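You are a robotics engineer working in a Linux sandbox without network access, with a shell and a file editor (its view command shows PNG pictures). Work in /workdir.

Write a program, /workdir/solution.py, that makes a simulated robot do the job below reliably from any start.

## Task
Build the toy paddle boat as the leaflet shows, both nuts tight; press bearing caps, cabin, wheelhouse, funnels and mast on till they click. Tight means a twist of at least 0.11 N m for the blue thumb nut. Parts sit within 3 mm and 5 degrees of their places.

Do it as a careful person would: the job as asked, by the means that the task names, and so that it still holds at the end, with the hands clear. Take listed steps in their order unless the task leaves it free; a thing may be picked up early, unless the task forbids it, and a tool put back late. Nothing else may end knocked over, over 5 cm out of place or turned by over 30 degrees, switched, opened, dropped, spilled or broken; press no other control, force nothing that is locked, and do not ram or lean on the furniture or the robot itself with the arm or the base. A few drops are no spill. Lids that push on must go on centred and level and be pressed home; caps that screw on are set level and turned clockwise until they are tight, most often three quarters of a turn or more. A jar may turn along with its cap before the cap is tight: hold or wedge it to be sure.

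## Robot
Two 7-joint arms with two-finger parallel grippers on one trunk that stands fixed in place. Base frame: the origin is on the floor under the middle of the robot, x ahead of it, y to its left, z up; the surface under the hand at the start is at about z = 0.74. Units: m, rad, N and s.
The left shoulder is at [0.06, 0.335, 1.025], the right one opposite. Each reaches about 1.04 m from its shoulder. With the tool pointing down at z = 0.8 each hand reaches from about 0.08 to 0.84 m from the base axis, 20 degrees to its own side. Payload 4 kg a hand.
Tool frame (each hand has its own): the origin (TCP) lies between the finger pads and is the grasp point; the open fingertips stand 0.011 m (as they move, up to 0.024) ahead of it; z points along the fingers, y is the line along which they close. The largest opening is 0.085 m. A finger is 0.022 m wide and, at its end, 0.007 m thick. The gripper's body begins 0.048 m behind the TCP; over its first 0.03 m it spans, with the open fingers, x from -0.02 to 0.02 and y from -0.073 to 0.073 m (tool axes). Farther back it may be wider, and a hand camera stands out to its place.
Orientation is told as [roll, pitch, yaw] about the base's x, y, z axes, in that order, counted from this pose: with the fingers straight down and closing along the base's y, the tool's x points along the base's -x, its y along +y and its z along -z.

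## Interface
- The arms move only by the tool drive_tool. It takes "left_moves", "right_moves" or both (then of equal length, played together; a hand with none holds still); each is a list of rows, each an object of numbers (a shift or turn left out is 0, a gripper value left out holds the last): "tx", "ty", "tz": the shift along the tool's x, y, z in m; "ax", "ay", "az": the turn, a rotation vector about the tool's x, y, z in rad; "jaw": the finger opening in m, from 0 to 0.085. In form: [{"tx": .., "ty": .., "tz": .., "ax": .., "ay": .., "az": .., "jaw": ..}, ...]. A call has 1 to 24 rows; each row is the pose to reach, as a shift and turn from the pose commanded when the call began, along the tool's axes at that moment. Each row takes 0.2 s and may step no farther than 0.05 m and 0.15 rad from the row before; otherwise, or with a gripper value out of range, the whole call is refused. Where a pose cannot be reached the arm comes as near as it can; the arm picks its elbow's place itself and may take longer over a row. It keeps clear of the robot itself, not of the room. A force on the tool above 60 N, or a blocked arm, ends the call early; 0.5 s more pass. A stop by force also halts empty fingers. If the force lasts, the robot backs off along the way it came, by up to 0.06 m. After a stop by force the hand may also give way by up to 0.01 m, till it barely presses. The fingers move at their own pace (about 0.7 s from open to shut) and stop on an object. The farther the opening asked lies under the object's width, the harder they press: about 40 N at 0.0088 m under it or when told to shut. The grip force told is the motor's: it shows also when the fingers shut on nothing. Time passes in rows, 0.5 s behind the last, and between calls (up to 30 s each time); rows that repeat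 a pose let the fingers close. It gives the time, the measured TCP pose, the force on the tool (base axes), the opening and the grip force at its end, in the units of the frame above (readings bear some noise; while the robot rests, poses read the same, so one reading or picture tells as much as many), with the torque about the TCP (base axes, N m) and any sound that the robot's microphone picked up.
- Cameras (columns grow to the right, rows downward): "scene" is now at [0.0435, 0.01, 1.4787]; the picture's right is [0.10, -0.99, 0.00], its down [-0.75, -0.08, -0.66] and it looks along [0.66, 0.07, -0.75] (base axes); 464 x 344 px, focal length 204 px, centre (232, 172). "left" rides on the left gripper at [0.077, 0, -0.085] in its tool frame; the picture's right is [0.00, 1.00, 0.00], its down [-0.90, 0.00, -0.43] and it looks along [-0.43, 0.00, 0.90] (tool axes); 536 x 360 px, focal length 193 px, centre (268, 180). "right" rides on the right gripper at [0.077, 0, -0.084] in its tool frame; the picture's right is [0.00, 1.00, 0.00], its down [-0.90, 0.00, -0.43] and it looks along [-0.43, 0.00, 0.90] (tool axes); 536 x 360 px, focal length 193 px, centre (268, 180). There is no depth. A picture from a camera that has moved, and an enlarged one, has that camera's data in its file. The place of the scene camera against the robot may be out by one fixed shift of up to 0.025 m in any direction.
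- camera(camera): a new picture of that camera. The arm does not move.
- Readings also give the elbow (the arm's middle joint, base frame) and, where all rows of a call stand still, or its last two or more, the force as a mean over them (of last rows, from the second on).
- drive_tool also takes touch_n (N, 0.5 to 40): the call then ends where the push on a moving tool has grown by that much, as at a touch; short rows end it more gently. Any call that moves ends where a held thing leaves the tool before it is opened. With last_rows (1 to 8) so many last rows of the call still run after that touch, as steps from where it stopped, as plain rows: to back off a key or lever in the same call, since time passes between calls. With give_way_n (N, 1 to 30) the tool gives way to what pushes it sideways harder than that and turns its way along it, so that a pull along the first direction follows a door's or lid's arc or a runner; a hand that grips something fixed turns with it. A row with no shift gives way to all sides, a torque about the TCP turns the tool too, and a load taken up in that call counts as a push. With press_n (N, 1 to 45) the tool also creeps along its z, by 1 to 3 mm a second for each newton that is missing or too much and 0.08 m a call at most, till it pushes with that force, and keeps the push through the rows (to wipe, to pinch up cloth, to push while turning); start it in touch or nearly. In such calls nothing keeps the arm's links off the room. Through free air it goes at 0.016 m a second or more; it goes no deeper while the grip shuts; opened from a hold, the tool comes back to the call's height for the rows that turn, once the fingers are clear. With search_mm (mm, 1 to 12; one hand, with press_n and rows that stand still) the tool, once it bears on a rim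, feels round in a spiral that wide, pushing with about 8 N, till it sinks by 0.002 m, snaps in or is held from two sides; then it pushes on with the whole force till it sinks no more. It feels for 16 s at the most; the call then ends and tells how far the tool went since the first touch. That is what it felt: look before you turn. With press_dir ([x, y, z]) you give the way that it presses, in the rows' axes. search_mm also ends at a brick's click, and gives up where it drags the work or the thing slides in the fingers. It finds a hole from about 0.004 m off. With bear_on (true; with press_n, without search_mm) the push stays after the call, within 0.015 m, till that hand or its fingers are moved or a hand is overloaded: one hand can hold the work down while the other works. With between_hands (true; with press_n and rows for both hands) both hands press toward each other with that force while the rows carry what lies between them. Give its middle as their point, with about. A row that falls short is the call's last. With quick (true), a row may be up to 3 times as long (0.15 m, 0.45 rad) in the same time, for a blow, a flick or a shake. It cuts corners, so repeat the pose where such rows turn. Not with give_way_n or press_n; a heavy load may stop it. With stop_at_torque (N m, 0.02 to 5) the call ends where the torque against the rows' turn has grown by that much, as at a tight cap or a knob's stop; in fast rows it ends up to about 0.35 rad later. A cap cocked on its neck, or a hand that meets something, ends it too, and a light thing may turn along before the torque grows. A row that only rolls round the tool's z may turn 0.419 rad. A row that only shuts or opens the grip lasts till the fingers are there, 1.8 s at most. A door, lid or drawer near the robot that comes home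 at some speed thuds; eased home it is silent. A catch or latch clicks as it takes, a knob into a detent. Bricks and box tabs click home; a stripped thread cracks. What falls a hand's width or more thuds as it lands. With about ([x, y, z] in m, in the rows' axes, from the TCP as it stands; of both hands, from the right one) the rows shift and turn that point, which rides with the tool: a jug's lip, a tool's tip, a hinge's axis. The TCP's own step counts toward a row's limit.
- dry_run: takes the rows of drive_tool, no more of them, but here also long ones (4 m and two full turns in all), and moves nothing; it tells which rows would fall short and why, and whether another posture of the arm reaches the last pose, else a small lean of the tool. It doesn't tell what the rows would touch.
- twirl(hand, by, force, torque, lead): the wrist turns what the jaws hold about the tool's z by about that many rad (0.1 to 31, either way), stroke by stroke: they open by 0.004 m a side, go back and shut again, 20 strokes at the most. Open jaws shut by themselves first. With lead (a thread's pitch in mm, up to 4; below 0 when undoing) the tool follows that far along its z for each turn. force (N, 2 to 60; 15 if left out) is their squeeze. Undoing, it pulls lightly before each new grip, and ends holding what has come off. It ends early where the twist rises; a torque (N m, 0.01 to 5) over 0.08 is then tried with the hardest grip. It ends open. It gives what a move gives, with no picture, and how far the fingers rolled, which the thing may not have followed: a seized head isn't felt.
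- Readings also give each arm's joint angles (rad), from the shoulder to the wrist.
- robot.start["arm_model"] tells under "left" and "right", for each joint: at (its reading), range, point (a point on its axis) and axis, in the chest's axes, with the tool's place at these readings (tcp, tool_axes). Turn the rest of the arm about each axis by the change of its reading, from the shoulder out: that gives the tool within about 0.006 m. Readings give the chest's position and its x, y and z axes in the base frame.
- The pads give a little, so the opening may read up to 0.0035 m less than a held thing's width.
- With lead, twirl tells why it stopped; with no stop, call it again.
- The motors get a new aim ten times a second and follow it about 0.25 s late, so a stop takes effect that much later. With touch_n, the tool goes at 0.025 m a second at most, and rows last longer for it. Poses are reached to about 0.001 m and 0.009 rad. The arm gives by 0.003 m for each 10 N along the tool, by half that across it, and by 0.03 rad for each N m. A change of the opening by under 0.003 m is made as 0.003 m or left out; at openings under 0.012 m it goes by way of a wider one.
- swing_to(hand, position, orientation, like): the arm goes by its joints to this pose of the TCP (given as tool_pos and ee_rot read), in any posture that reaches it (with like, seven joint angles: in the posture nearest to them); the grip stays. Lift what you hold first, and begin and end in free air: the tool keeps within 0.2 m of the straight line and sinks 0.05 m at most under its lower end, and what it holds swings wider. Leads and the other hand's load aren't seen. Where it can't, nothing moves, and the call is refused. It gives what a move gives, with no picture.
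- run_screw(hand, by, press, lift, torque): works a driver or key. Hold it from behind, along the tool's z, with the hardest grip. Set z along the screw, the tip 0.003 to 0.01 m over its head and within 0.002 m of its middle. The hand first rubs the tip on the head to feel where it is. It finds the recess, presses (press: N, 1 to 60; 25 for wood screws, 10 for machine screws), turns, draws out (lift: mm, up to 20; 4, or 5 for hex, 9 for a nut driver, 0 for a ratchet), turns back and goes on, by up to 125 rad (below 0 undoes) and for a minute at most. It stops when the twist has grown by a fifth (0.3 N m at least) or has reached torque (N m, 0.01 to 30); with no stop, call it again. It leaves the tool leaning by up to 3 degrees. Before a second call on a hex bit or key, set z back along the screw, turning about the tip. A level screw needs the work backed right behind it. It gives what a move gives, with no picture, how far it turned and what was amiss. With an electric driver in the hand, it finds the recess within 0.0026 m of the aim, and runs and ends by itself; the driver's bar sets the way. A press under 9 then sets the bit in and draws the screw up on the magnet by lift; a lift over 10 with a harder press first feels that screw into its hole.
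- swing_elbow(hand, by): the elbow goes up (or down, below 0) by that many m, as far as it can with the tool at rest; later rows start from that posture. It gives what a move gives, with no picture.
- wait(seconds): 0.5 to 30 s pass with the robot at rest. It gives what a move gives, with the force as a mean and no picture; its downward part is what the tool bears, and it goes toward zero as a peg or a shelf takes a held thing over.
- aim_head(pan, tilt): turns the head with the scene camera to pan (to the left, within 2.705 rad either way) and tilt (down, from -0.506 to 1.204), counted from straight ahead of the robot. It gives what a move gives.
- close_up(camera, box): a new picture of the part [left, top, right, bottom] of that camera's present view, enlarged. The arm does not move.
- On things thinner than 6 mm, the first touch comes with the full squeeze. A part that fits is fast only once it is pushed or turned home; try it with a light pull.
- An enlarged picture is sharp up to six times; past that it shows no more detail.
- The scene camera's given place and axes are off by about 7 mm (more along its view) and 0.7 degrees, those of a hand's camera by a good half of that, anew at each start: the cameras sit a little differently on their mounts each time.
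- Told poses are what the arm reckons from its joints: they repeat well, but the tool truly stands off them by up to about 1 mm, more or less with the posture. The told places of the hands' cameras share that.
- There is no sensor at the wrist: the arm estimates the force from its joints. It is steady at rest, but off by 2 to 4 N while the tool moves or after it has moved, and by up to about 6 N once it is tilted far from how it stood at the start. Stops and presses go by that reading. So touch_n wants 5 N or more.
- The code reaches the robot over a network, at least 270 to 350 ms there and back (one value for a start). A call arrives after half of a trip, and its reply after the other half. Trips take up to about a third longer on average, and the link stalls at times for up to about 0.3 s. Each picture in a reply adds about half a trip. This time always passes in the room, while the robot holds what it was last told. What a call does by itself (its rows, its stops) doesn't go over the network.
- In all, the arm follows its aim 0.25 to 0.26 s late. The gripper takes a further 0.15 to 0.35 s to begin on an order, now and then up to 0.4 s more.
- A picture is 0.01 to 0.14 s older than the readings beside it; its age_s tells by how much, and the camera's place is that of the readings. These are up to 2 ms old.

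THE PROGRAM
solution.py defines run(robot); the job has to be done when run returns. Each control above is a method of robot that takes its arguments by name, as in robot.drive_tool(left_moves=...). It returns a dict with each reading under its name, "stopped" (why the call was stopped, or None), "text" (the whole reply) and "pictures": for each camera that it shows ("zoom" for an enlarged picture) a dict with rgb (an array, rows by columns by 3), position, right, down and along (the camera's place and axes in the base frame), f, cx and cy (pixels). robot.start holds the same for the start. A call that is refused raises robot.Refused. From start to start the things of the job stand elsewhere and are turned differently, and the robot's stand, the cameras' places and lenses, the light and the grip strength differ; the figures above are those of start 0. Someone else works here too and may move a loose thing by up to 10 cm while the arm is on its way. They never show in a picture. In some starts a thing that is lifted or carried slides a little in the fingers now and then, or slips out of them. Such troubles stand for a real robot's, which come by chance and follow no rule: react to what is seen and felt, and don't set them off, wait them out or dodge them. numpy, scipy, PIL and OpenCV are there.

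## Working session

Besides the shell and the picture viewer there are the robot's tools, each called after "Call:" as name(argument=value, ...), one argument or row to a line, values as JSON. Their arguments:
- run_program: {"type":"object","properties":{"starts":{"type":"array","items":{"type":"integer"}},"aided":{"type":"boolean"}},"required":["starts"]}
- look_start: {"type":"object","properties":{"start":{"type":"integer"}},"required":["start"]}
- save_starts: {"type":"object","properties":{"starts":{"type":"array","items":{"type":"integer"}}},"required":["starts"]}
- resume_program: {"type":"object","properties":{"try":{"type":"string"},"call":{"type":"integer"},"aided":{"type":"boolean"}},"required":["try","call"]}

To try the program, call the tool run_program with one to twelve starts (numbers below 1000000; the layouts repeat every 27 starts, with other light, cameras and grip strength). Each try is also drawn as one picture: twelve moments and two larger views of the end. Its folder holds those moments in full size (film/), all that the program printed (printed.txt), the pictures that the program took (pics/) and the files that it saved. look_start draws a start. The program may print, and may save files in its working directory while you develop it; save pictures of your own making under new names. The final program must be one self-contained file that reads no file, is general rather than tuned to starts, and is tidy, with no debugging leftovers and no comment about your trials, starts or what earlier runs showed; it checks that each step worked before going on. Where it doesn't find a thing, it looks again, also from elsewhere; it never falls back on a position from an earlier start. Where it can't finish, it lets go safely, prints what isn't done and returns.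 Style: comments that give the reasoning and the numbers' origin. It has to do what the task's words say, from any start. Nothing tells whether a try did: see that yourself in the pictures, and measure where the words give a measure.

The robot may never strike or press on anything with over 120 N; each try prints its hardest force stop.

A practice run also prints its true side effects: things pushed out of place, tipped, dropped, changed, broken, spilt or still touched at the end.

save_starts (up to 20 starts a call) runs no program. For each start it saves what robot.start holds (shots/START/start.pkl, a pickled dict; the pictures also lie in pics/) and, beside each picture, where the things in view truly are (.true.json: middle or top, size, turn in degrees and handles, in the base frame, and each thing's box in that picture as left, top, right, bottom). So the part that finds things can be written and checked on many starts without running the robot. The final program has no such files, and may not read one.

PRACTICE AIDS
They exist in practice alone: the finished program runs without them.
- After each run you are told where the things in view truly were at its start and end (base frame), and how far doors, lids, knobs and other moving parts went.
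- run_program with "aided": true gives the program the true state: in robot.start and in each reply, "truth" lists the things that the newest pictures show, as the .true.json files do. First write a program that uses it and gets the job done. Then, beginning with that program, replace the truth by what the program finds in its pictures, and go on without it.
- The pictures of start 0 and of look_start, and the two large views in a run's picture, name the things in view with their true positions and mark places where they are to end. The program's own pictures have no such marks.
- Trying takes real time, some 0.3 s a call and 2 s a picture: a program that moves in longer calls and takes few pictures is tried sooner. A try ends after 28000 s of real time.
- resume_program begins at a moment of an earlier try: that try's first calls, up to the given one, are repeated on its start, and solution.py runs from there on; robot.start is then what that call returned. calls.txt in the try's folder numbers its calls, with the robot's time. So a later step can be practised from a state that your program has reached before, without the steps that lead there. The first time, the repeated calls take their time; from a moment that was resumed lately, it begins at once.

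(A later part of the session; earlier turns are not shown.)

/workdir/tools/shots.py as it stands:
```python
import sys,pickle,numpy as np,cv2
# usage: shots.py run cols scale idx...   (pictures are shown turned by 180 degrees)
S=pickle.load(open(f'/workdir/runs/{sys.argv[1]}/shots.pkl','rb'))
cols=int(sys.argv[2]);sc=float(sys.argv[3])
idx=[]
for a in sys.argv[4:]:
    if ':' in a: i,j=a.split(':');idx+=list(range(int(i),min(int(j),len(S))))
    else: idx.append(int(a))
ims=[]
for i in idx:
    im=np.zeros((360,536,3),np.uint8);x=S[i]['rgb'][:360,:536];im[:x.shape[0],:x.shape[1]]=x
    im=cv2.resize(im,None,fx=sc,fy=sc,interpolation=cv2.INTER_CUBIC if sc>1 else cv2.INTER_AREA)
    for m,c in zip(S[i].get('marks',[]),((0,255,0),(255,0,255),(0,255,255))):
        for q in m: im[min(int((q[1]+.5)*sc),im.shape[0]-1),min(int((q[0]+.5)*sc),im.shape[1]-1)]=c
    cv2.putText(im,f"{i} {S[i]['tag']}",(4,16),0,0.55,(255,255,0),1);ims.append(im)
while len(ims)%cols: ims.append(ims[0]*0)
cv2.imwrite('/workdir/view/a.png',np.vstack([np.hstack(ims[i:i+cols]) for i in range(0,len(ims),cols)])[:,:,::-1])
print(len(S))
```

Call:
run_program(
  starts=[27,28,30,32,33,35,36,37,38,39,40,44],
  aided=true,
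)

```text
start 27: the program ran to its end; ended at 1310 s after 527 calls; force stops 0; side effects: none; picture: runs/022_start27/film.png
truly, at the start (base frame, m): red boat hull middle [0.728, 0.087, 0.767], turned -74.0 degrees; steel ballast weight middle [0.59, 0.256, 0.75], turned -108.0 degrees; steel ballast weight middle [0.573, 0.33, 0.75], turned -107.0 degrees; orange float block middle [0.675, 0.458, 0.754], turned -58.0 degrees; yellow paddle wheel middle [0.668, 0.304, 0.766], turned -80.0 degrees; cream deck middle [0.87, -0.263, 0.747], turned -92.0 degrees; green sailor middle [0.626, -0.219, 0.758], turned -110.0 degrees; purple sailor middle [0.586, -0.188, 0.758], turned -70.0 degrees; orange life ring middle [0.582, -0.018, 0.745], turned -80.0 degrees; black bearing cap middle [0.649, 0.394, 0.746], turned -65.0 degrees; black bearing cap middle [0.704, 0.387, 0.746], turned -87.0 degrees; blue thumb nut middle [0.723, -0.087, 0.749], turned -63.0 degrees; blue thumb nut middle [0.689, -0.226, 0.749], turned -72.0 degrees; white cabin middle [0.798, 0.317, 0.761], turned -76.0 degrees; blue wheelhouse middle [0.789, 0.444, 0.757], turned -106.0 degrees; red funnel middle [0.767, -0.162, 0.759], turned -72.0 degrees
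truly, at the end (base frame, m): red boat hull middle [0.649, 0.066, 0.767], turned -75.0 degrees; steel ballast weight middle [0.637, 0.03, 0.754], turned -93.0 degrees; steel ballast weight middle [0.679, 0.041, 0.754], turned -78.0 degrees; orange float block middle [0.645, 0.084, 0.758], turned -75.0 degrees; yellow paddle wheel middle [0.62, 0.177, 0.771], turned -75.0 degrees; cream deck middle [0.657, 0.04, 0.785], turned -75.0 degrees; green sailor middle [0.632, 0.017, 0.8], turned -19.0 degrees; purple sailor middle [0.691, 0.033, 0.8], turned -100.0 degrees; orange life ring middle [0.676, -0.031, 0.787], turned -35.0 degrees; black bearing cap middle [0.586, 0.167, 0.784], turned -75.0 degrees; black bearing cap middle [0.654, 0.185, 0.784], turned -75.0 degrees; blue thumb nut middle [0.633, 0.126, 0.791], turned -75.0 degrees; blue thumb nut middle [0.666, 0.004, 0.791], turned -11.0 degrees; white cabin middle [0.648, 0.072, 0.804], turned -75.0 degrees; blue wheelhouse middle [0.653, 0.055, 0.834], turned -74.0 degrees; red funnel middle [0.657, 0.096, 0.835], turned -13.0 degrees
Trying again: the fingers did not close on the cap.

start 28: the program ran to its end; ended at 1312 s after 538 calls; force stops 0; side effects: none; picture: runs/022_start28/film.png
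truly, at the start (base frame, m): red boat hull middle [0.71, 0.067, 0.767], turned -114.0 degrees; steel ballast weight middle [0.573, 0.233, 0.75], turned -85.0 degrees; steel ballast weight middle [0.579, 0.319, 0.75], turned -113.0 degrees; orange float block middle [0.631, 0.367, 0.754], turned -100.0 degrees; yellow paddle wheel middle [0.741, 0.287, 0.766], turned -103.0 degrees; cream deck middle [0.799, -0.234, 0.747], turned -101.0 degrees; green sailor middle [0.662, -0.143, 0.758], turned -84.0 degrees; purple sailor middle [0.701, -0.274, 0.758], turned -96.0 degrees; orange life ring middle [0.572, -0.03, 0.745], turned -68.0 degrees; black bearing cap middle [0.699, 0.407, 0.746], turned -87.0 degrees; black bearing cap middle [0.67, 0.272, 0.746], turned -102.0 degrees; blue thumb nut middle [0.704, -0.125, 0.749], turned -76.0 degrees; blue thumb nut middle [0.67, -0.184, 0.749], turned -115.0 degrees; white cabin middle [0.856, 0.287, 0.761], turned -97.0 degrees; blue wheelhouse middle [0.778, 0.394, 0.757], turned -101.0 degrees; red funnel middle [0.645, -0.28, 0.759], turned -86.0 degrees
truly, at the end (base frame, m): red boat hull middle [0.669, 0.05, 0.767], turned -91.0 degrees; yellow paddle wheel middle [0.669, 0.164, 0.771], turned 90.0 degrees; cream deck middle [0.669, 0.023, 0.785], turned -90.0 degrees; green sailor middle [0.638, 0.008, 0.8], turned -9.0 degrees; purple sailor middle [0.7, 0.007, 0.8], turned -51.0 degrees; orange life ring middle [0.669, -0.05, 0.787], turned -38.0 degrees; black bearing cap middle [0.705, 0.164, 0.784], turned -91.0 degrees; black bearing cap middle [0.635, 0.165, 0.784], turned -91.0 degrees; blue thumb nut middle [0.668, -0.014, 0.791], turned -61.0 degrees; blue thumb nut middle [0.67, 0.112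, 0.791], turned -91.0 degrees; white cabin middle [0.669, 0.056, 0.804], turned -90.0 degrees; blue wheelhouse middle [0.669, 0.038, 0.834], turned -90.0 degrees; red funnel middle [0.656, 0.077, 0.835], turned -101.0 degrees; red funnel middle [0.684, 0.077, 0.835], turned -15.0 degrees; yellow mast middle [0.669, 0.042, 0.867], turned -26.0 degrees
Trying again: the fingers did not close on the cabin.

start 30: the program ran to its end; ended at 1729 s after 827 calls; force stops 0; side effects: none; picture: runs/022_start30/film.png
truly, at the start (base frame, m): red boat hull middle [0.699, 0.085, 0.767], turned -79.0 degrees; steel ballast weight middle [0.558, 0.145, 0.75], turned -74.0 degrees; steel ballast weight middle [0.596, 0.228, 0.75], turned -88.0 degrees; orange float block middle [0.576, 0.415, 0.754], turned -109.0 degrees; yellow paddle wheel middle [0.717, 0.287, 0.766], turned -86.0 degrees; cream deck middle [0.821, -0.189, 0.747], turned -96.0 degrees; green sailor middle [0.719, -0.24, 0.758], turned -126.0 degrees; purple sailor middle [0.636, -0.183, 0.758], turned -89.0 degrees; orange life ring middle [0.591, -0.101, 0.745], turned -124.0 degrees; black bearing cap middle [0.688, 0.422, 0.746], turned -90.0 degrees; black bearing cap middle [0.726, 0.357, 0.746], turned -68.0 degrees; blue thumb nut middle [0.714, -0.148, 0.749], turned -92.0 degrees; blue thumb nut middle [0.673, -0.145, 0.749], turned -93.0 degrees; white cabin middle [0.812, 0.315, 0.761], turned -108.0 degrees; blue wheelhouse middle [0.751, 0.448, 0.757], turned -97.0 degrees; red funnel middle [0.655, -0.223, 0.759], turned -88.0 degrees
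truly, at the end (base frame, m): red boat hull middle [0.66, 0.07, 0.767], turned -107.0 degrees; yellow paddle wheel middle [0.694, 0.179, 0.771], turned 73.0 degrees; cream deck middle [0.653, 0.044, 0.785], turned -107.0 degrees; green sailor middle [0.62, 0.038, 0.8], turned -68.0 degrees; purple sailor middle [0.679, 0.021, 0.8], turned -15.0 degrees; orange life ring middle [0.633, -0.025, 0.787], turned -111.0 degrees; black bearing cap middle [0.726, 0.169, 0.784], turned -107.0 degrees; black bearing cap middle [0.659, 0.189, 0.784], turned -107.0 degrees; blue thumb nut middle [0.678, 0.13, 0.791], turned -69.0 degrees; blue thumb nut middle [0.642, 0.009, 0.791], turned -76.0 degrees; white cabin middle [0.663, 0.076, 0.804], turned -107.0 degrees; blue wheelhouse middle [0.658, 0.059, 0.834], turned -107.0 degrees; red funnel middle [0.682, 0.092, 0.835], turned -45.0 degrees; red funnel middle [0.812, -0.084, 0.75], turned -80.0 degrees; yellow mast middle [0.568, -0.305, 0.763], turned -103.0 degrees
Trying again: the left hand was stopped: stopped in row 3 (left hand): the held thing left the tool; the commanded pose is now the measured one.
Trying again: the fingers did not close on the nut.
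Trying again: the right hand was stopped: stopped in row 9 (right hand): the held thing left the tool; the commanded pose is now the measured one.
Trying again: the funnel is not to be seen.
Trying again: the funnel is not to be seen.
Trying again: the funnel is not to be seen.
rn action(*arguments)
  File "solution.py", line 1467, in fit
    hand = self.take(step.kind, lambda: self.boat.T @ place).hand
           ~~~~~~~~~^^^^^^^^^^^^^^^^^^^^^^^^^^^^^^^^^^^^^^^^
  File "solution.py", line 1336, in take
    things = self.find(kind)
  File "solution.py", line 1186, in find
    raise Trouble(f"the {kind} is not to be seen")
<run_path>.Trouble: the funnel is not to be seen

start 32: the program ran to its end; ended at 1393 s after 594 calls; force stops 0; side effects: none; picture: runs/022_start32/film.png
truly, at the start (base frame, m): red boat hull middle [0.699, 0.088, 0.767], turned -63.0 degrees; steel ballast weight middle [0.563, 0.276, 0.75], turned -118.0 degrees; steel ballast weight middle [0.602, 0.348, 0.75], turned -90.0 degrees; orange float block middle [0.584, 0.451, 0.754], turned -96.0 degrees; yellow paddle wheel middle [0.681, 0.282, 0.766], turned -99.0 degrees; cream deck middle [0.786, -0.208, 0.747], turned -97.0 degrees; green sailor middle [0.553, -0.13, 0.758], turned -74.0 degrees; purple sailor middle [0.679, -0.15, 0.758], turned -92.0 degrees; orange life ring middle [0.633, -0.142, 0.745], turned -99.0 degrees; black bearing cap middle [0.666, 0.409, 0.746], turned -88.0 degrees; black bearing cap middle [0.746, 0.408, 0.746], turned -75.0 degrees; blue thumb nut middle [0.657, -0.089, 0.749], turned -84.0 degrees; blue thumb nut middle [0.678, -0.193, 0.749], turned -98.0 degrees; white cabin middle [0.802, 0.318, 0.761], turned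 -48.0 degrees; blue wheelhouse middle [0.896, 0.377, 0.757], turned -72.0 degrees; red funnel middle [0.673, -0.249, 0.759], turned -113.0 degrees
truly, at the end (base frame, m): red boat hull middle [0.618, 0.089, 0.767], turned -81.0 degrees; yellow paddle wheel middle [0.6, 0.202, 0.771], turned 99.0 degrees; cream deck middle [0.623, 0.062, 0.785], turned -81.0 degrees; green sailor middle [0.595, 0.042, 0.8], turned -5.0 degrees; purple sailor middle [0.657, 0.052, 0.8], turned -21.0 degrees; orange life ring middle [0.635, -0.008, 0.787], turned -51.0 degrees; black bearing cap middle [0.634, 0.207, 0.784], turned -81.0 degrees; black bearing cap middle [0.565, 0.196, 0.784], turned -81.0 degrees; blue thumb nut middle [0.629, 0.026, 0.791], turned -50.0 degrees; blue thumb nut middle [0.608, 0.15, 0.791], turned -73.0 degrees; white cabin middle [0.618, 0.096, 0.804], turned -81.0 degrees; blue wheelhouse middle [0.621, 0.078, 0.834], turned -81.0 degrees; red funnel middle [0.601, 0.114, 0.835], turned -133.0 degrees; red funnel middle [0.628, 0.119, 0.835], turned -54.0 degrees; yellow mast middle [0.62, 0.082, 0.867], turned -35.0 degrees
Trying again: the deck doesn't go into its place.
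Trying again: the right hand was stopped: stopped in row 4 (right hand): the held thing left the tool; the commanded pose is now the measured one.

start 33: the program ran to its end; ended at 1423 s after 527 calls; force stops 0; side effects: boat deck is still touched; picture: runs/022_start33/film.png
truly, at the start (base frame, m): red boat hull middle [0.691, 0.062, 0.767], turned -93.0 degrees; steel ballast weight middle [0.598, 0.279, 0.75], turned -86.0 degrees; steel ballast weight middle [0.559, 0.213, 0.75], turned -123.0 degrees; orange float block middle [0.641, 0.453, 0.754], turned -45.0 degrees; yellow paddle wheel middle [0.724, 0.255, 0.766], turned -78.0 degrees; cream deck middle [0.823, -0.193, 0.747], turned -98.0 degrees; green sailor middle [0.555, -0.193, 0.758], turned -88.0 degrees; purple sailor middle [0.605, -0.182, 0.758], turned -76.0 degrees; orange life ring middle [0.66, -0.139, 0.745], turned -91.0 degrees; black bearing cap middle [0.578, 0.38, 0.746], turned -120.0 degrees; black bearing cap middle [0.644, 0.378, 0.746], turned -98.0 degrees; blue thumb nut middle [0.715, -0.189, 0.749], turned -106.0 degrees; white cabin middle [0.85, 0.257, 0.761], turned -49.0 degrees; blue wheelhouse middle [0.911, 0.348, 0.757], turned -125.0 degrees; red funnel middle [0.659, -0.271, 0.759], turned -83.0 degrees; red funnel middle [0.687, -0.324, 0.759], turned -83.0 degrees
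truly, at the end (base frame, m): red boat hull middle [0.63, 0.047, 0.767], turned -111.0 degrees; yellow paddle wheel middle [0.671, 0.154, 0.771], turned -111.0 degrees; cream deck middle [0.621, 0.022, 0.785], turned -111.0 degrees; green sailor middle [0.555, -0.193, 0.758], turned -88.0 degrees; purple sailor middle [0.605, -0.182, 0.758], turned -76.0 degrees; orange life ring middle [0.66, -0.139, 0.745], turned -91.0 degrees; black bearing cap middle [0.638, 0.166, 0.784], turned -111.0 degrees; black bearing cap middle [0.704, 0.141, 0.784], turned -111.0 degrees; blue thumb nut middle [0.799, -0.039, 0.749], turned -90.0 degrees; blue thumb nut middle [0.607, -0.012, 0.791], turned -82.0 degrees; white cabin middle [0.85, 0.257, 0.761], turned -49.0 degrees; blue wheelhouse middle [0.911, 0.348, 0.757], turned -125.0 degrees; red funnel middle [0.659, -0.271, 0.759], turned -83.0 degrees; red funnel middle [0.687, -0.324, 0.759], turned -83.0 degrees; yellow mast middle [0.733, -0.384, 0.763], turned -88.0 degrees; boat leaflet middle [1.066, 0.112, 0.873], turned -88.0 degrees
Trying again: the nut does not get tight.
Trying again: the nut does not get tight.
Trying again: the nut does not get tight.
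                                    ~~^^^
  File "solution.py", line 1575, in go
    save(b,'nut set %d'%k);b.persist(b.tighten,step)
                           ~~~~~~~~~^^^^^^^^^^^^^^^^
  File "solution.py", line 1563, in persist
    return action(*arguments)
  File "solution.py", line 1539, in tighten
    raise Trouble("the nut does not get tight")
<run_path>.Trouble: the nut does not get tight

start 35: the program ran to its end; ended at 12 s after 8 calls; force stops 0; side effects: none; picture: runs/022_start35/film.png
truly, at the start (base frame, m): red boat hull middle [0.718, 0.062, 0.767], turned -94.0 degrees; steel ballast weight middle [0.726, 0.34, 0.75], turned -97.0 degrees; steel ballast weight middle [0.637, 0.341, 0.75], turned -114.0 degrees; orange float block middle [0.576, 0.405, 0.754], turned -97.0 degrees; yellow paddle wheel middle [0.671, 0.264, 0.766], turned -74.0 degrees; cream deck middle [0.832, -0.288, 0.747], turned -121.0 degrees; green sailor middle [0.698, -0.174, 0.758], turned -111.0 degrees; purple sailor middle [0.628, -0.237, 0.758], turned -89.0 degrees; orange life ring middle [0.616, -0.069, 0.745], turned -118.0 degrees; black bearing cap middle [0.775, 0.379, 0.746], turned -114.0 degrees; black bearing cap middle [0.704, 0.393, 0.746], turned -77.0 degrees; blue thumb nut middle [0.663, -0.126, 0.749], turned -78.0 degrees; blue thumb nut middle [0.655, -0.19, 0.749], turned -85.0 degrees; white cabin middle [0.818, 0.304, 0.761], turned -44.0 degrees; blue wheelhouse middle [0.884, 0.394, 0.757], turned -77.0 degrees; red funnel middle [0.647, -0.302, 0.759], turned -83.0 degrees
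truly, at the end (base frame, m): red boat hull middle [0.718, 0.062, 0.767], turned -94.0 degrees; steel ballast weight middle [0.726, 0.34, 0.75], turned -97.0 degrees; steel ballast weight middle [0.637, 0.341, 0.75], turned -114.0 degrees; orange float block middle [0.576, 0.405, 0.754], turned -97.0 degrees; yellow paddle wheel middle [0.671, 0.264, 0.766], turned -74.0 degrees; cream deck middle [0.832, -0.288, 0.747], turned -121.0 degrees; green sailor middle [0.698, -0.174, 0.758], turned -111.0 degrees; purple sailor middle [0.628, -0.237, 0.758], turned -89.0 degrees; orange life ring middle [0.616, -0.069, 0.745], turned -118.0 degrees; black bearing cap middle [0.775, 0.379, 0.746], turned -114.0 degrees; black bearing cap middle [0.704, 0.393, 0.746], turned -77.0 degrees; blue thumb nut middle [0.663, -0.126, 0.749], turned -78.0 degrees; blue thumb nut middle [0.655, -0.19, 0.749], turned -85.0 degrees; white cabin middle [0.818, 0.304, 0.761], turned -44.0 degrees; blue wheelhouse middle [0.884, 0.394, 0.757], turned -77.0 degrees; red funnel middle [0.647, -0.302, 0.759], turned -83.0 degrees
ine 1618, in run
    try: _run(spy)
         ~~~~^^^^^
  File "solution.py", line 1582, in run
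    b=Builder(robot);b.get_ready();b.survey();save(b,'survey');b.persist(b.shift_boat);go(b)
                     ~~~~~~~~~~~^^
  File "solution.py", line 1156, in get_ready
    raise Trouble(f"the {hand.side} camera doesn't show its fingers")
<run_path>.Trouble: the left camera doesn't show its fingers

start 36: the program ran to its end; ended at 1282 s after 541 calls; force stops 0; side effects: none; picture: runs/022_start36/film.png
truly, at the start (base frame, m): red boat hull middle [0.694, 0.063, 0.767], turned -78.0 degrees; steel ballast weight middle [0.695, 0.338, 0.75], turned -89.0 degrees; steel ballast weight middle [0.564, 0.258, 0.75], turned -117.0 degrees; orange float block middle [0.621, 0.466, 0.754], turned -52.0 degrees; yellow paddle wheel middle [0.77, 0.284, 0.766], turned -107.0 degrees; cream deck middle [0.802, -0.212, 0.747], turned -81.0 degrees; green sailor middle [0.568, -0.203, 0.758], turned -65.0 degrees; purple sailor middle [0.708, -0.28, 0.758], turned -108.0 degrees; orange life ring middle [0.624, -0.158, 0.745], turned -105.0 degrees; black bearing cap middle [0.649, 0.335, 0.746], turned -77.0 degrees; black bearing cap middle [0.853, 0.346, 0.746], turned -112.0 degrees; blue thumb nut middle [0.695, -0.125, 0.749], turned -77.0 degrees; blue thumb nut middle [0.689, -0.171, 0.749], turned -72.0 degrees; white cabin middle [0.834, 0.185, 0.761], turned -75.0 degrees; blue wheelhouse middle [0.791, 0.384, 0.757], turned -84.0 degrees; red funnel middle [0.656, -0.237, 0.759], turned -86.0 degrees
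truly, at the end (base frame, m): red boat hull middle [0.62, 0.051, 0.767], turned -79.0 degrees; steel ballast weight middle [0.648, 0.024, 0.754], turned -62.0 degrees; steel ballast weight middle [0.605, 0.016, 0.754], turned -106.0 degrees; orange float block middle [0.617, 0.069, 0.758], turned -79.0 degrees; yellow paddle wheel middle [0.599, 0.163, 0.771], turned 101.0 degrees; cream deck middle [0.626, 0.025, 0.785], turned -79.0 degrees; green sailor middle [0.599, 0.003, 0.8], turned 6.0 degrees; purple sailor middle [0.66, 0.016, 0.8], turned -66.0 degrees; orange life ring middle [0.641, -0.046, 0.787], turned -49.0 degrees; black bearing cap middle [0.632, 0.17, 0.784], turned -79.0 degrees; black bearing cap middle [0.564, 0.156, 0.784], turned -78.0 degrees; blue thumb nut middle [0.608, 0.112, 0.791], turned -17.0 degrees; blue thumb nut middle [0.633, -0.012, 0.791], turned -48.0 degrees; white cabin middle [0.62, 0.058, 0.804], turned -79.0 degrees; blue wheelhouse middle [0.623, 0.04, 0.834], turned -79.0 degrees; red funnel middle [0.629, 0.081, 0.835], turned -29.0 degrees
Trying again: the fingers did not close on the cap.

start 37: the program ran to its end; ended at 1527 s after 587 calls; force stops 0; side effects: none; picture: runs/022_start37/film.png
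truly, at the start (base frame, m): red boat hull middle [0.734, 0.088, 0.767], turned -66.0 degrees; steel ballast weight middle [0.565, 0.255, 0.75], turned -102.0 degrees; steel ballast weight middle [0.565, 0.338, 0.75], turned -82.0 degrees; orange float block middle [0.676, 0.463, 0.754], turned -107.0 degrees; yellow paddle wheel middle [0.703, 0.31, 0.766], turned -89.0 degrees; cream deck middle [0.842, -0.269, 0.747], turned -60.0 degrees; green sailor middle [0.636, -0.204, 0.758], turned -127.0 degrees; purple sailor middle [0.698, -0.149, 0.758], turned -106.0 degrees; orange life ring middle [0.58, -0.022, 0.745], turned -126.0 degrees; black bearing cap middle [0.8, 0.263, 0.746], turned -94.0 degrees; black bearing cap middle [0.607, 0.265, 0.746], turned -81.0 degrees; blue thumb nut middle [0.58, -0.077, 0.749], turned -66.0 degrees; blue thumb nut middle [0.683, -0.22, 0.749], turned -117.0 degrees; white cabin middle [0.841, 0.33, 0.761], turned -93.0 degrees; blue wheelhouse middle [0.883, 0.426, 0.757], turned -132.0 degrees; red funnel middle [0.666, -0.273, 0.759], turned -58.0 degrees
truly, at the end (base frame, m): red boat hull middle [0.668, 0.018, 0.767], turned -84.0 degrees; yellow paddle wheel middle [0.658, 0.131, 0.771], turned -84.0 degrees; cream deck middle [0.671, -0.008, 0.785], turned -85.0 degrees; green sailor middle [0.642, -0.027, 0.8], turned -47.0 degrees; purple sailor middle [0.704, -0.021, 0.8], turned -71.0 degrees; orange life ring middle [0.679, -0.081, 0.787], turned -89.0 degrees; black bearing cap middle [0.622, 0.128, 0.784], turned -84.0 degrees; black bearing cap middle [0.692, 0.135, 0.784], turned -84.0 degrees; blue thumb nut middle [0.675, -0.046, 0.791], turned -30.0 degrees; blue thumb nut middle [0.662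, 0.08, 0.791], turned -24.0 degrees; white cabin middle [0.668, 0.025, 0.804], turned -85.0 degrees; blue wheelhouse middle [0.67, 0.007, 0.834], turned -84.0 degrees; red funnel middle [0.652, 0.044, 0.835], turned -68.0 degrees; red funnel middle [0.68, 0.047, 0.835], turned -28.0 degrees; yellow mast middle [0.669, 0.011, 0.867], turned 6.0 degrees
Trying again: the nut does not get tight.

start 38: the program ran to its end; ended at 1213 s after 499 calls; force stops 0; side effects: none; picture: runs/022_start38/film.png
truly, at the start (base frame, m): red boat hull middle [0.698, 0.056, 0.767], turned -116.0 degrees; steel ballast weight middle [0.607, 0.24, 0.75], turned -86.0 degrees; steel ballast weight middle [0.626, 0.353, 0.75], turned -90.0 degrees; orange float block middle [0.708, 0.46, 0.754], turned -67.0 degrees; yellow paddle wheel middle [0.736, 0.296, 0.766], turned -98.0 degrees; cream deck middle [0.809, -0.242, 0.747], turned -92.0 degrees; green sailor middle [0.59, -0.208, 0.758], turned -106.0 degrees; purple sailor middle [0.711, -0.258, 0.758], turned -83.0 degrees; orange life ring middle [0.593, -0.163, 0.745], turned -90.0 degrees; black bearing cap middle [0.584, 0.362, 0.746], turned -55.0 degrees; black bearing cap middle [0.855, 0.401, 0.746], turned -116.0 degrees; blue thumb nut middle [0.701, -0.142, 0.749], turned -108.0 degrees; blue thumb nut middle [0.711, -0.22, 0.749], turned -100.0 degrees; white cabin middle [0.857, 0.241, 0.761], turned -59.0 degrees; blue wheelhouse middle [0.872, 0.349, 0.757], turned -97.0 degrees; red funnel middle [0.658, -0.174, 0.759], turned -119.0 degrees
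truly, at the end (base frame, m): red boat hull middle [0.66, 0.054, 0.767], turned -118.0 degrees; steel ballast weight middle [0.626, 0.036, 0.754], turned -114.0 degrees; steel ballast weight middle [0.665, 0.015, 0.754], turned -102.0 degrees; orange float block middle [0.668, 0.07, 0.758], turned 62.0 degrees; yellow paddle wheel middle [0.714, 0.154, 0.771], turned -118.0 degrees; cream deck middle [0.648, 0.03, 0.785], turned -118.0 degrees; green sailor middle [0.613, 0.03, 0.8], turned -104.0 degrees; purple sailor middle [0.668, 0.002, 0.8], turned 25.0 degrees; orange life ring middle [0.615, -0.035, 0.787], turned -58.0 degrees; black bearing cap middle [0.744, 0.138, 0.784], turned -118.0 degrees; black bearing cap middle [0.682, 0.171, 0.784], turned -118.0 degrees; blue thumb nut middle [0.63, -0.003, 0.791], turned -85.0 degrees; blue thumb nut middle [0.689, 0.109, 0.791], turned 33.0 degrees; white cabin middle [0.664, 0.059, 0.804], turned -118.0 degrees; blue wheelhouse middle [0.655, 0.043, 0.834], turned -117.0 degrees; red funnel middle [0.686, 0.071, 0.835], turned -101.0 degrees

start 39: the program ran to its end; ended at 1610 s after 669 calls; force stops 0; side effects: none; picture: runs/022_start39/film.png
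truly, at the start (base frame, m): red boat hull middle [0.696, 0.053, 0.767], turned -79.0 degrees; steel ballast weight middle [0.608, 0.239, 0.75], turned -98.0 degrees; steel ballast weight middle [0.575, 0.338, 0.75], turned -96.0 degrees; orange float block middle [0.573, 0.445, 0.754], turned -71.0 degrees; yellow paddle wheel middle [0.686, 0.314, 0.766], turned -95.0 degrees; cream deck middle [0.874, -0.234, 0.747], turned -64.0 degrees; green sailor middle [0.705, -0.128, 0.758], turned -117.0 degrees; purple sailor middle [0.713, -0.203, 0.758], turned -91.0 degrees; orange life ring middle [0.57, -0.131, 0.745], turned -89.0 degrees; black bearing cap middle [0.754, 0.338, 0.746], turned -82.0 degrees; black bearing cap middle [0.763, 0.401, 0.746], turned -82.0 degrees; blue thumb nut middle [0.818, -0.075, 0.749], turned -84.0 degrees; blue thumb nut middle [0.655, -0.116, 0.749], turned -61.0 degrees; white cabin middle [0.82, 0.217, 0.761], turned -76.0 degrees; blue wheelhouse middle [0.801, 0.304, 0.757], turned -79.0 degrees; red funnel middle [0.729, -0.259, 0.759], turned -92.0 degrees
truly, at the end (base frame, m): red boat hull middle [0.637, 0.063, 0.767], turned -81.0 degrees; yellow paddle wheel middle [0.619, 0.176, 0.771], turned 99.0 degrees; cream deck middle [0.642, 0.037, 0.785], turned -81.0 degrees; green sailor middle [0.614, 0.016, 0.8], turned -32.0 degrees; purple sailor middle [0.675, 0.026, 0.8], turned -22.0 degrees; orange life ring middle [0.654, -0.034, 0.787], turned -50.0 degrees; black bearing cap middle [0.584, 0.17, 0.784], turned -81.0 degrees; black bearing cap middle [0.653, 0.181, 0.784], turned -81.0 degrees; blue thumb nut middle [0.627, 0.124, 0.791], turned -20.0 degrees; blue thumb nut middle [0.647, 0.0, 0.791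], turned -21.0 degrees; white cabin middle [0.637, 0.07, 0.804], turned -81.0 degrees; blue wheelhouse middle [0.639, 0.052, 0.834], turned -81.0 degrees; red funnel middle [0.683, -0.121, 0.75], turned -107.0 degrees; red funnel middle [0.647, 0.093, 0.835], turned -131.0 degrees; yellow mast middle [0.731, -0.329, 0.763], turned -66.0 degrees
Trying again: the right hand was stopped: stopped in row 6 (right hand): the held thing left the tool; the commanded pose is now the measured one.
Trying again: the funnel is not to be seen.
Trying again: the funnel is not to be seen.
rn action(*arguments)
  File "solution.py", line 1467, in fit
    hand = self.take(step.kind, lambda: self.boat.T @ place).hand
           ~~~~~~~~~^^^^^^^^^^^^^^^^^^^^^^^^^^^^^^^^^^^^^^^^
  File "solution.py", line 1336, in take
    things = self.find(kind)
  File "solution.py", line 1186, in find
    raise Trouble(f"the {kind} is not to be seen")
<run_path>.Trouble: the funnel is not to be seen

start 40: the program ran to its end; ended at 1511 s after 626 calls; force stops 0; side effects: none; picture: runs/022_start40/film.png
truly, at the start (base frame, m): red boat hull middle [0.719, 0.082, 0.767], turned -97.0 degrees; steel ballast weight middle [0.568, 0.181, 0.75], turned -106.0 degrees; steel ballast weight middle [0.614, 0.284, 0.75], turned -122.0 degrees; orange float block middle [0.655, 0.46, 0.754], turned -100.0 degrees; yellow paddle wheel middle [0.727, 0.282, 0.766], turned -94.0 degrees; cream deck middle [0.811, -0.238, 0.747], turned -84.0 degrees; green sailor middle [0.589, -0.215, 0.758], turned -92.0 degrees; purple sailor middle [0.584, -0.26, 0.758], turned -109.0 degrees; orange life ring middle [0.564, -0.137, 0.745], turned -83.0 degrees; black bearing cap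 middle [0.672, 0.387, 0.746], turned -89.0 degrees; black bearing cap middle [0.606, 0.343, 0.746], turned -57.0 degrees; blue thumb nut middle [0.71, -0.124, 0.749], turned -99.0 degrees; blue thumb nut middle [0.651, -0.211, 0.749], turned -85.0 degrees; white cabin middle [0.826, 0.329, 0.761], turned -91.0 degrees; blue wheelhouse middle [0.795, 0.442, 0.757], turned -120.0 degrees; red funnel middle [0.721, -0.257, 0.759], turned -57.0 degrees
truly, at the end (base frame, m): red boat hull middle [0.655, 0.051, 0.767], turned -114.0 degrees; yellow paddle wheel middle [0.702, 0.155, 0.771], turned -114.0 degrees; cream deck middle [0.644, 0.026, 0.785], turned -114.0 degrees; green sailor middle [0.609, 0.025, 0.8], turned -41.0 degrees; purple sailor middle [0.666, -0.001, 0.8], turned -74.0 degrees; orange life ring middle [0.614, -0.04, 0.787], turned -63.0 degrees; black bearing cap middle [0.733, 0.141, 0.784], turned -114.0 degrees; black bearing cap middle [0.669, 0.169, 0.784], turned -114.0 degrees; blue thumb nut middle [0.629, -0.007, 0.791], turned -82.0 degrees; blue thumb nut middle [0.68, 0.108, 0.791], turned -46.0 degrees; white cabin middle [0.658, 0.057, 0.804], turned -114.0 degrees; blue wheelhouse middle [0.65, 0.04, 0.834], turned -114.0 degrees; red funnel middle [0.653, 0.081, 0.835], turned -52.0 degrees; red funnel middle [0.679, 0.07, 0.835], turned -90.0 degrees; yellow mast middle [0.652, 0.044, 0.867], turned -71.0 degrees
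Trying again: the fingers did not close on the cap.
Trying again: the nut does not get tight.

start 44: the program ran to its end; ended at 1365 s after 568 calls; force stops 0; side effects: none; picture: runs/022_start44/film.png
truly, at the start (base frame, m): red boat hull middle [0.694, 0.085, 0.767], turned -118.0 degrees; steel ballast weight middle [0.586, 0.278, 0.75], turned -59.0 degrees; steel ballast weight middle [0.617, 0.332, 0.75], turned -96.0 degrees; orange float block middle [0.614, 0.464, 0.754], turned -98.0 degrees; yellow paddle wheel middle [0.748, 0.313, 0.766], turned -81.0 degrees; cream deck middle [0.855, -0.231, 0.747], turned -94.0 degrees; green sailor middle [0.59, -0.192, 0.758], turned -97.0 degrees; purple sailor middle [0.569, -0.271, 0.758], turned -97.0 degrees; orange life ring middle [0.68, -0.141, 0.745], turned -107.0 degrees; black bearing cap middle [0.622, 0.397, 0.746], turned -59.0 degrees; black bearing cap middle [0.819, 0.268, 0.746], turned -105.0 degrees; blue thumb nut middle [0.735, -0.087, 0.749], turned -77.0 degrees; blue thumb nut middle [0.774, -0.203, 0.749], turned -97.0 degrees; white cabin middle [0.882, 0.249, 0.761], turned -95.0 degrees; blue wheelhouse middle [0.717, 0.439, 0.757], turned -88.0 degrees; red funnel middle [0.697, -0.261, 0.759], turned -69.0 degrees
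truly, at the end (base frame, m): red boat hull middle [0.661, 0.076, 0.767], turned -119.0 degrees; steel ballast weight middle [0.626, 0.058, 0.754], turned 4.0 degrees; steel ballast weight middle [0.664, 0.037, 0.754], turned -114.0 degrees; orange float block middle [0.669, 0.092, 0.758], turned -119.0 degrees; yellow paddle wheel middle [0.716, 0.175, 0.771], turned 61.0 degrees; cream deck middle [0.647, 0.052, 0.785], turned -119.0 degrees; green sailor middle [0.612, 0.053, 0.8], turned -51.0 degrees; purple sailor middle [0.666, 0.023, 0.8], turned -37.0 degrees; orange life ring middle [0.612, -0.012, 0.787], turned -76.0 degrees; black bearing cap middle [0.746, 0.159, 0.784], turned -119.0 degrees; black bearing cap middle [0.685, 0.192, 0.784], turned -119.0 degrees; blue thumb nut middle [0.69, 0.13, 0.791], turned -26.0 degrees; blue thumb nut middle [0.63, 0.02, 0.791], turned -86.0 degrees; white cabin middle [0.663, 0.081, 0.804], turned -119.0 degrees; blue wheelhouse middle [0.654, 0.065, 0.834], turned -119.0 degrees; red funnel middle [0.661, 0.106, 0.835], turned -72.0 degrees
Trying again: the left hand was stopped: stopped in row 3 (left hand): the held thing left the tool; the commanded pose is now the measured one.
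Trying again: the left hand was stopped: stopped in row 3 (left hand): the held thing left the tool; the commanded pose is now the measured one.
```

```bash
cd /workdir && for s in 30 32 39 44; do echo "== $s"; grep -B7 -A3 "TROUBLE the .* hand was stopped" runs/022_start$s/log.txt | cut -c1-260; done
```

```text
== 30
* inspect weight [(0.879, array([-0.13,  0.31,  0.29]), -0.0)]
  #71 l drive n=3 d=[0.1, -0.6, 53.8, 1.3] jaw=0.036 -> [557.1 145.4 789. ] F [-0.2, -0.7, 0.1] Tz -0.04 w 36.4 0.0  
  #72 l drive touch_n=7 n=5 d=[0.2, -0.2, 15.9, 1.3] -> [557.7 145.3 773.2] F [-0.5, -1.3, -0.1] Tz 0.08 w 36.4 0.0  
  #73 l drive n=3 d=[0.0, 0.0, 0.0, 0.0] jaw=0.013 -> [557.6 145.2 773.3] F [-1.2, -1.1, 0.0] Tz -0.01 w 23.6 45.0  
  #74 picture 31 zoom 6.0
* load weight 0.926 [ 0.37 -0.02  0.03] [0.26 1.19 0.  ] [0.18 0.13 0.14]
  #75 l drive n=3 d=[-0.1, 0.5, -67.7, -1.9] -> [557.1 145.2 841. ] F [-0.4, -2.1, -0.9] Tz -0.17 w 13.7 0.1 stopped in row 3 (left hand): the held thing left the tool;  
* TROUBLE the left hand was stopped: stopped in row 3 (left hand): the held thing left the tool; the commanded pose is now the measured one
  #76 l drive n=3 d=[0.0, 0.0, 0.0, 0.0] -> [557.1 145.2 840.7] F [-0.2, -2.2, -0.9] Tz -0.15 w 13.2 0.0  
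  #77 l drive n=3 d=[0.0, 0.0, 0.0, 0.0] jaw=0.0172 -> [557.1 145.2 840.7] F [-0.3, -2.2, -0.9] Tz -0.16 w 17.3 0.1  
  #78 l drive n=3 d=[0.3, -0.1, -69.7, 0.0] -> [556.7 145.7 911.6] F [-0.1, 0.3, -0.1] Tz -0.09 w 17.3 0.0  
--
  #496 r drive n=3 d=[-23.1, -0.0, 48.5, 0.6] jaw=0.032799999999999996 -> [ 755.6 -344.3  807.6] F [1.2, -0.8, -1.2] Tz 0.38 w 33.1 0.0  
  #497 r drive touch_n=7 n=5 d=[-7.0, 0.0, 14.2, 0.6] -> [ 755.3 -344.2  792.2] F [0.7, -0.9, -0.1] Tz 0.35 w 33.1 0.0  
  #498 r drive n=3 d=[0.0, 0.0, 0.0, 0.0] jaw=0.009800000000000001 -> [ 755.4 -344.2  792.2] F [0.7, -1.0, -0.1] Tz 0.35 w 20.8 46.3  
  #499 picture 147 zoom 5.9
* load funnel 0.931 [ 0.03 -0.02  0.06] [-0.8  -1.33 -0.  ] [0.14 0.14 0.14]
  #500 r drive n=5 d=[54.5, -0.1, -112.3, -0.9] -> [ 755.2 -343.7  917.5] F [0.9, -0.7, -0.3] Tz 0.34 w 20.8 46.2  
  #501 r drive n=12 d=[-89.7, -390.6, -43.2, -917.5] -> [679.5 -48.6 916.9] F [1.5, 0.2, -1.5] Tz 0.34 w 10.0 0.0 stopped in row 9 (right hand): the held thing left the tool; ['heard: thud']
* TROUBLE the right hand was stopped: stopped in row 9 (right hand): the held thing left the tool; the commanded pose is now the measured one
  #502 l drive n=3 d=[0.0, 0.0, 0.0, 0.0] -> [ 520.2  429.6 1010.1] F [-0.1, -0.6, -1.0] Tz -0.14 w 37.6 0.0  
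  #503 r drive n=3 d=[0.0, 0.0, 0.0, 0.0] -> [679.6 -48.6 916.8] F [1.0, -0.2, -0.7] Tz 0.29 w 10.0 0.1  
  #504 r drive n=3 d=[0.0, 0.0, 0.0, 0.0] jaw=0.014 -> [679.6 -48.6 916.8] F [0.9, -0.3, -0.7] Tz 0.28 w 13.9 0.1  
== 32
* inspect ring [(0.884, array([-0.26, -0.05, -0.67]), 0.0)]
  #422 r drive n=3 d=[-0.0, 0.3, 57.2, -0.1] jaw=0.046 -> [ 633.4 -142.6  776.8] F [-0.8, 0.6, 0.3] Tz -0.09 w 45.6 0.1  
  #423 r drive touch_n=7 n=5 d=[-0.3, -0.2, 13.2, -0.1] -> [ 632.7 -142.5  763.8] F [-0.4, 1.2, 1.3] Tz 0.07 w 45.6 0.1  
  #424 r drive n=3 d=[0.0, 0.0, 0.0, 0.0] jaw=0.023 -> [ 632.7 -142.5  764.2] F [-0.3, 1.0, 1.8] Tz 0.07 w 33.5 48.9  
  #425 picture 122 zoom 5.4
* load ring 0.974 [ 0.12  0.   -0.01] [-1.04  2.05 -0.  ] [0.17 0.12 0.14]
  #426 r drive n=4 d=[-0.0, 0.1, -94.3, 0.1] -> [ 632.7 -142.3  858.2] F [-0.4, 0.4, 1.3] Tz -0.12 w 22.8 0.1 stopped in row 4 (right hand): the held thing left the tool; ['heard: thud']
* TROUBLE the right hand was stopped: stopped in row 4 (right hand): the held thing left the tool; the commanded pose is now the measured one
  #427 l drive n=3 d=[0.0, 0.0, 0.0, 0.0] -> [ 521.3  430.1 1009.5] F [-1.3, -0.6, -0.1] Tz 0.12 w 33.2 0.0  
  #428 r drive n=3 d=[0.0, 0.0, 0.0, 0.0] -> [ 632.7 -142.3  858.3] F [-0.5, 0.3, 1.2] Tz -0.13 w 22.8 0.0  
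  #429 r drive n=3 d=[0.0, 0.0, 0.0, 0.0] jaw=0.0268 -> [ 632.7 -142.3  858.3] F [-0.5, 0.3, 1.3] Tz -0.13 w 26.8 0.1  
== 39
  #461 r drive n=3 d=[-15.7, -0.2, 51.6, -0.6] jaw=0.032799999999999996 -> [ 723.6 -258.5  807.8] F [1.9, -0.1, 1.3] Tz -0.13 w 32.9 0.1  
  #462 r drive touch_n=7 n=5 d=[-4.6, 0.0, 15.1, -0.6] -> [ 723.5 -258.4  792.1] F [2.3, 0.3, 1.5] Tz -0.11 w 32.9 0.1  
  #463 r drive n=3 d=[0.0, 0.0, 0.0, 0.0] jaw=0.009800000000000001 -> [ 723.8 -258.4  792.6] F [2.3, 0.5, 1.9] Tz -0.13 w 20.3 59.2  
  #464 picture 125 zoom 5.9
* load funnel 0.876 [0.   0.   0.08] [ 1.28 -1.21  0.  ] [0.15 0.13 0.14]
  #465 r drive n=5 d=[37.8, -0.1, -122.3, 0.9] -> [ 723.1 -258.7  921.3] F [2.4, 0.0, -0.3] Tz -0.07 w 20.3 59.2  
  #466 r drive n=11 d=[-147.4, -351.4, -45.8, 93.8] -> [633.9 -55.3 920.2] F [2.4, 0.5, 0.4] Tz -0.17 w 9.5 0.1 stopped in row 6 (right hand): the held thing left the tool; ['heard: thud']
* TROUBLE the right hand was stopped: stopped in row 6 (right hand): the held thing left the tool; the commanded pose is now the measured one
  #467 l drive n=3 d=[0.0, 0.0, 0.0, 0.0] -> [ 521.2  430.8 1008.9] F [-0.4, -0.1, 1.0] Tz 0.17 w 25.2 0.1  
  #468 r drive n=3 d=[0.0, 0.0, 0.0, 0.0] -> [634.1 -55.  920.3] F [2.5, 0.8, 0.4] Tz -0.1 w 9.5 0.1  
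  #469 r drive n=3 d=[0.0, 0.0, 0.0, 0.0] jaw=0.0135 -> [634.1 -55.  920.3] F [2.3, 0.8, 0.4] Tz -0.11 w 13.6 0.0  
== 44
* inspect weight [(0.833, array([-0.4 ,  0.07, -0.13]), 0.0)]
  #51 l drive n=3 d=[-0.3, -0.6, 53.9, -1.8] jaw=0.036 -> [617.2 332.4 787.7] F [0.5, 0.5, -1.0] Tz -0.02 w 36.3 0.1  
  #52 l drive touch_n=7 n=5 d=[0.1, 0.0, 15.5, -1.4] -> [617.6 332.4 772.6] F [1.6, 2.2, 0.1] Tz 0.3 w 36.3 0.0  
  #53 l drive n=3 d=[0.0, 0.0, 0.0, 0.0] jaw=0.013 -> [617.7 332.3 773. ] F [1.2, 1.0, -0.5] Tz 0.13 w 23.7 37.6  
  #54 picture 25 zoom 6.0
* load weight 0.888 [-0.42  0.03  0.01] [ 1.13 -0.85 -0.  ] [0.18 0.13 0.14]
  #55 l drive n=3 d=[0.2, 0.1, -68.3, -7.0] -> [617.5 332.7 841.4] F [0.8, -0.2, 0.8] Tz -0.04 w 12.6 0.2 stopped in row 3 (left hand): the held thing left the tool;  
* TROUBLE the left hand was stopped: stopped in row 3 (left hand): the held thing left the tool; the commanded pose is now the measured one
  #56 l drive n=3 d=[0.0, 0.0, 0.0, 0.0] -> [617.5 332.7 841.4] F [0.9, -0.1, 0.7] Tz -0.03 w 12.6 0.0  
  #57 l drive n=3 d=[0.0, 0.0, 0.0, 0.0] jaw=0.0166 -> [617.5 332.7 841.4] F [0.9, -0.2, 0.8] Tz -0.03 w 16.3 0.0  
  #58 l drive n=3 d=[0.0, 0.1, -70.0, -0.0] -> [617.3 332.7 911.5] F [2.3, 1.1, 1.5] Tz -0.05 w 16.3 0.1  
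--
* inspect weight [(0.795, array([-0.21,  0.17, -0.13]), 0.0)]
  #102 l drive n=3 d=[-0.2, -0.0, 54.1, -0.6] jaw=0.036 -> [584.9 278.5 788.6] F [3.3, 0.5, -0.1] Tz 0.12 w 36.3 0.1  
  #103 l drive touch_n=7 n=5 d=[0.3, 0.1, 15.9, -0.6] -> [585.2 278.4 772.7] F [2.7, 0.2, 1.7] Tz 0.35 w 36.3 0.1  
  #104 l drive n=3 d=[0.0, 0.0, 0.0, 0.0] jaw=0.013 -> [585.4 278.4 773.1] F [2.7, 0.3, 2.2] Tz 0.35 w 23.7 37.7  
  #105 picture 46 zoom 6.0
* load weight 0.86 [-0.11  0.05 -0.01] [ 0.75 -0.68 -0.  ] [0.18 0.13 0.14]
  #106 l drive n=3 d=[-0.1, -0.0, -68.3, 1.0] -> [585.8 278.3 841.2] F [1.7, 0.2, -0.7] Tz 0.17 w 12.6 0.0 stopped in row 3 (left hand): the held thing left the tool;  
* TROUBLE the left hand was stopped: stopped in row 3 (left hand): the held thing left the tool; the commanded pose is now the measured one
  #107 l drive n=3 d=[0.0, 0.0, 0.0, 0.0] -> [585.9 278.3 841.2] F [1.8, 0.2, -0.6] Tz 0.22 w 12.6 0.1  
  #108 l drive n=3 d=[0.0, 0.0, 0.0, 0.0] jaw=0.0166 -> [586.  278.3 841.2] F [1.7, 0.1, -0.7] Tz 0.22 w 16.3 0.2  
  #109 l drive n=3 d=[0.1, 0.1, -70.0, 0.0] -> [585.8 278.2 911.9] F [1.6, -1.3, -0.5] Tz -0.04 w 16.3 0.1  
```

```bash
cd /workdir && cat runs/022_start35/log.txt | cut -c1-200 | head -12; for s in 33 37 40; do echo "== $s"; grep -E "^\* (twirl|TROUBLE)" runs/022_start$s/log.txt | cut -c1-60 | head -24 | tr '\n' '|'; echo; done; python3 tools/shots.py 022_start35 2 1 0 1 2 3
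```

```text
  #1 l drive n=20 d=[-329.0, -260.4, 34.1, 2662.3] jaw=0.085 -> [ 650.2  298.8 1035.1] F [-1.1, 0.8, -0.4] Tz 0.17 w 85.0 0.1  
  #2 l drive n=4 d=[22.7, 52.3, 27.3, 409.3] jaw=0.085 -> [ 700.4  259.2 1029.3] F [-0.2, 1.1, 1.0] Tz -0.01 w 85.0 0.1  
  #3 picture 0 zoom 2.0
  #4 l drive n=3 d=[0.0, 0.0, 0.0, 0.0] jaw=0.085 -> [ 700.1  259.3 1029.4] F [-0.3, 1.0, 0.9] Tz 0.01 w 85.0 0.0  
  #5 picture 1 zoom 4.0
  #6 picture 2 zoom 4.0
  #7 l drive n=3 d=[0.0, 0.0, 0.0, 0.0] jaw=0.025 -> [ 700.1  259.4 1029.4] F [-0.3, 1.0, 0.8] Tz 0.0 w 25.0 0.1  
  #8 picture 3 zoom 4.6
Traceback (most recent call last):
  File "solution.py", line 1618, in run
    try: _run(spy)
         ~~~~^^^^^
== 33
* twirl 7.472 14.992 [ 0.77  0.16 -1.27] 0.249 -2.194|* twirl 5.566 14.992 [ 0.18  0.57 -1.37] 0.248 -2.193|* twirl 3.396 7.522 [-0.84 -0.48  0.1 ] 0.248 -0.234|* twirl 1.928 0.035 [-0.53 -0.33  0.07] 0.25 0.122|* twirl 2.086 0.035 [0.85 0.38 0.21] 0.249 0.098|* twirl 2.143 0.035 [-0.84 -0.16  0.46] 0.25 0.044|* twirl 1.728 0.035 [ 0.16 -0.27 -0.03] 0.25 0.07|* twirl 1.96 0.035 [-0.41 -0.3  -0.26] 0.25 0.102|* twirl 2.181 0.035 [-0.73 -0.06 -0.68] 0.25 0.049|* twirl 2.472 0.052 [-0.23  0.07  0.33] 0.251 0.102|* TROUBLE the nut does not get tight|* twirl 2.545 0.035 [-0.18 -0.5   0.86] 0.252 0.131|* twirl 1.896 0.035 [-0.08 -0.23  0.7 ] 0.252 0.107|* twirl 1.63 0.035 [-0.62 -0.02  0.37] 0.251 0.086|* twirl 1.489 0.035 [-0.9  -0.01  0.51] 0.251 0.06|* twirl 1.976 0.035 [ 0.13 -0.46  0.62] 0.251 0.058|* twirl 1.663 0.035 [0.5  0.37 0.34] 0.251 0.103|* twirl 1.763 0.035 [-1.37 -0.16  1.24] 0.252 0.044|* twirl 1.725 0.052 [-0.33  0.1   0.68] 0.251 0.079|* twirl 1.562 0.035 [-0.67 -0.04 -0.16] 0.252 0.028|* twirl 1.692 0.035 [0.9  0.05 0.41] 0.252 0.067|* TROUBLE the nut does not get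 tight|* twirl 2.392 0.035 [-0.09 -0.52  0.31] 0.253 0.074|* twirl 1.501 0.035 [1.13 0.42 0.4 ] 0.253 0.13|
== 37
* twirl 7.07 14.992 [-0.86 -1.28 -2.67] 0.192 -2.252|* twirl 5.1 14.992 [-1.26 -0.18 -1.2 ] 0.19 -2.245|* twirl 2.408 7.906 [-0.6  -0.42 -0.81] 0.19 -0.51|* twirl 1.612 0.035 [-0.93 -0.36  0.99] 0.19 -0.079|* twirl 1.75 0.035 [-0.7  -0.13 -0.15] 0.19 -0.018|* twirl 1.959 0.035 [ 0.42 -0.1  -0.66] 0.19 -0.015|* twirl 1.82 0.052 [-1.05 -0.14  0.88] 0.19 -0.013|* twirl 1.882 0.035 [ 0.6  -0.53  0.62] 0.19 -0.074|* twirl 1.722 0.192 [ 1.37 -0.84  0.58] 0.19 -0.095|* twirl 2.052 0.157 [-0.86 -0.09  0.05] 0.19 -0.019|* TROUBLE the nut does not get tight|* twirl 2.158 0.157 [ 0.16 -0.43  1.04] 0.193 -0.063|* twirl 1.868 0.035 [ 0.18 -0.5   1.13] 0.192 -0.02|* twirl 1.543 0.192 [-0.66 -0.25 -0.64] 0.191 -0.096|* twirl 1.178 0.14 [ 1.05 -0.31  0.32] 0.191 -0.051|* twirl 7.048 14.992 [ 0.09  1.47 -1.75] 1.951 -0.494|* twirl 4.903 14.992 [-1.38  0.56 -1.4 ] 1.953 -0.482|* twirl 1.534 7.435 [ 0.11  0.29 -0.13] 1.953 -1.603|* twirl 1.081 0.017 [ 0.15 -0.17 -0.48] 1.953 1.932|
== 40
* TROUBLE the fingers did not close on the cap|* twirl 6.927 14.992 [ 0.5  -0.06 -2.93] 0.254 -2.193|* twirl 4.859 14.992 [-0.53  0.54 -1.06] 0.253 -2.184|* twirl 2.992 7.505 [-1.7  -0.58 -0.59] 0.254 -0.353|* twirl 1.928 0.035 [-0.65  0.48  0.17] 0.254 0.139|* twirl 1.767 0.035 [-0.94  0.67  0.03] 0.256 0.139|* twirl 2.067 0.035 [-0.93  0.3   0.23] 0.258 0.123|* twirl 4.26 0.035 [-0.73 -0.5   0.24] 0.259 0.128|* twirl 6.721 0.035 [-0.62 -0.75  0.28] 0.261 0.131|* twirl 7.826 0.035 [-0.75  0.01 -0.43] 0.26 0.107|* twirl 7.133 0.017 [-0.16  1.7  -2.23] 0.258 0.211|* TROUBLE the nut does not get tight|* twirl 2.461 0.035 [-0.73 -0.54  0.24] 0.272 0.19|* twirl 1.491 0.035 [-0.09  0.7   0.21] 0.271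 0.086|* twirl 1.019 0.035 [ 0.09 -0.14  0.08] 0.272 0.109|* twirl 6.526 14.992 [ 1.94  1.48 -1.23] 1.998 -0.437|* twirl 3.742 14.992 [-0.19  0.59 -1.04] 2.001 -0.442|* twirl 1.569 7.871 [-0.14  1.33 -0.97] 2.001 -1.705|* twirl 0.169 0.0 [0.04 0.12 1.03] 2.002 1.985|
4
```

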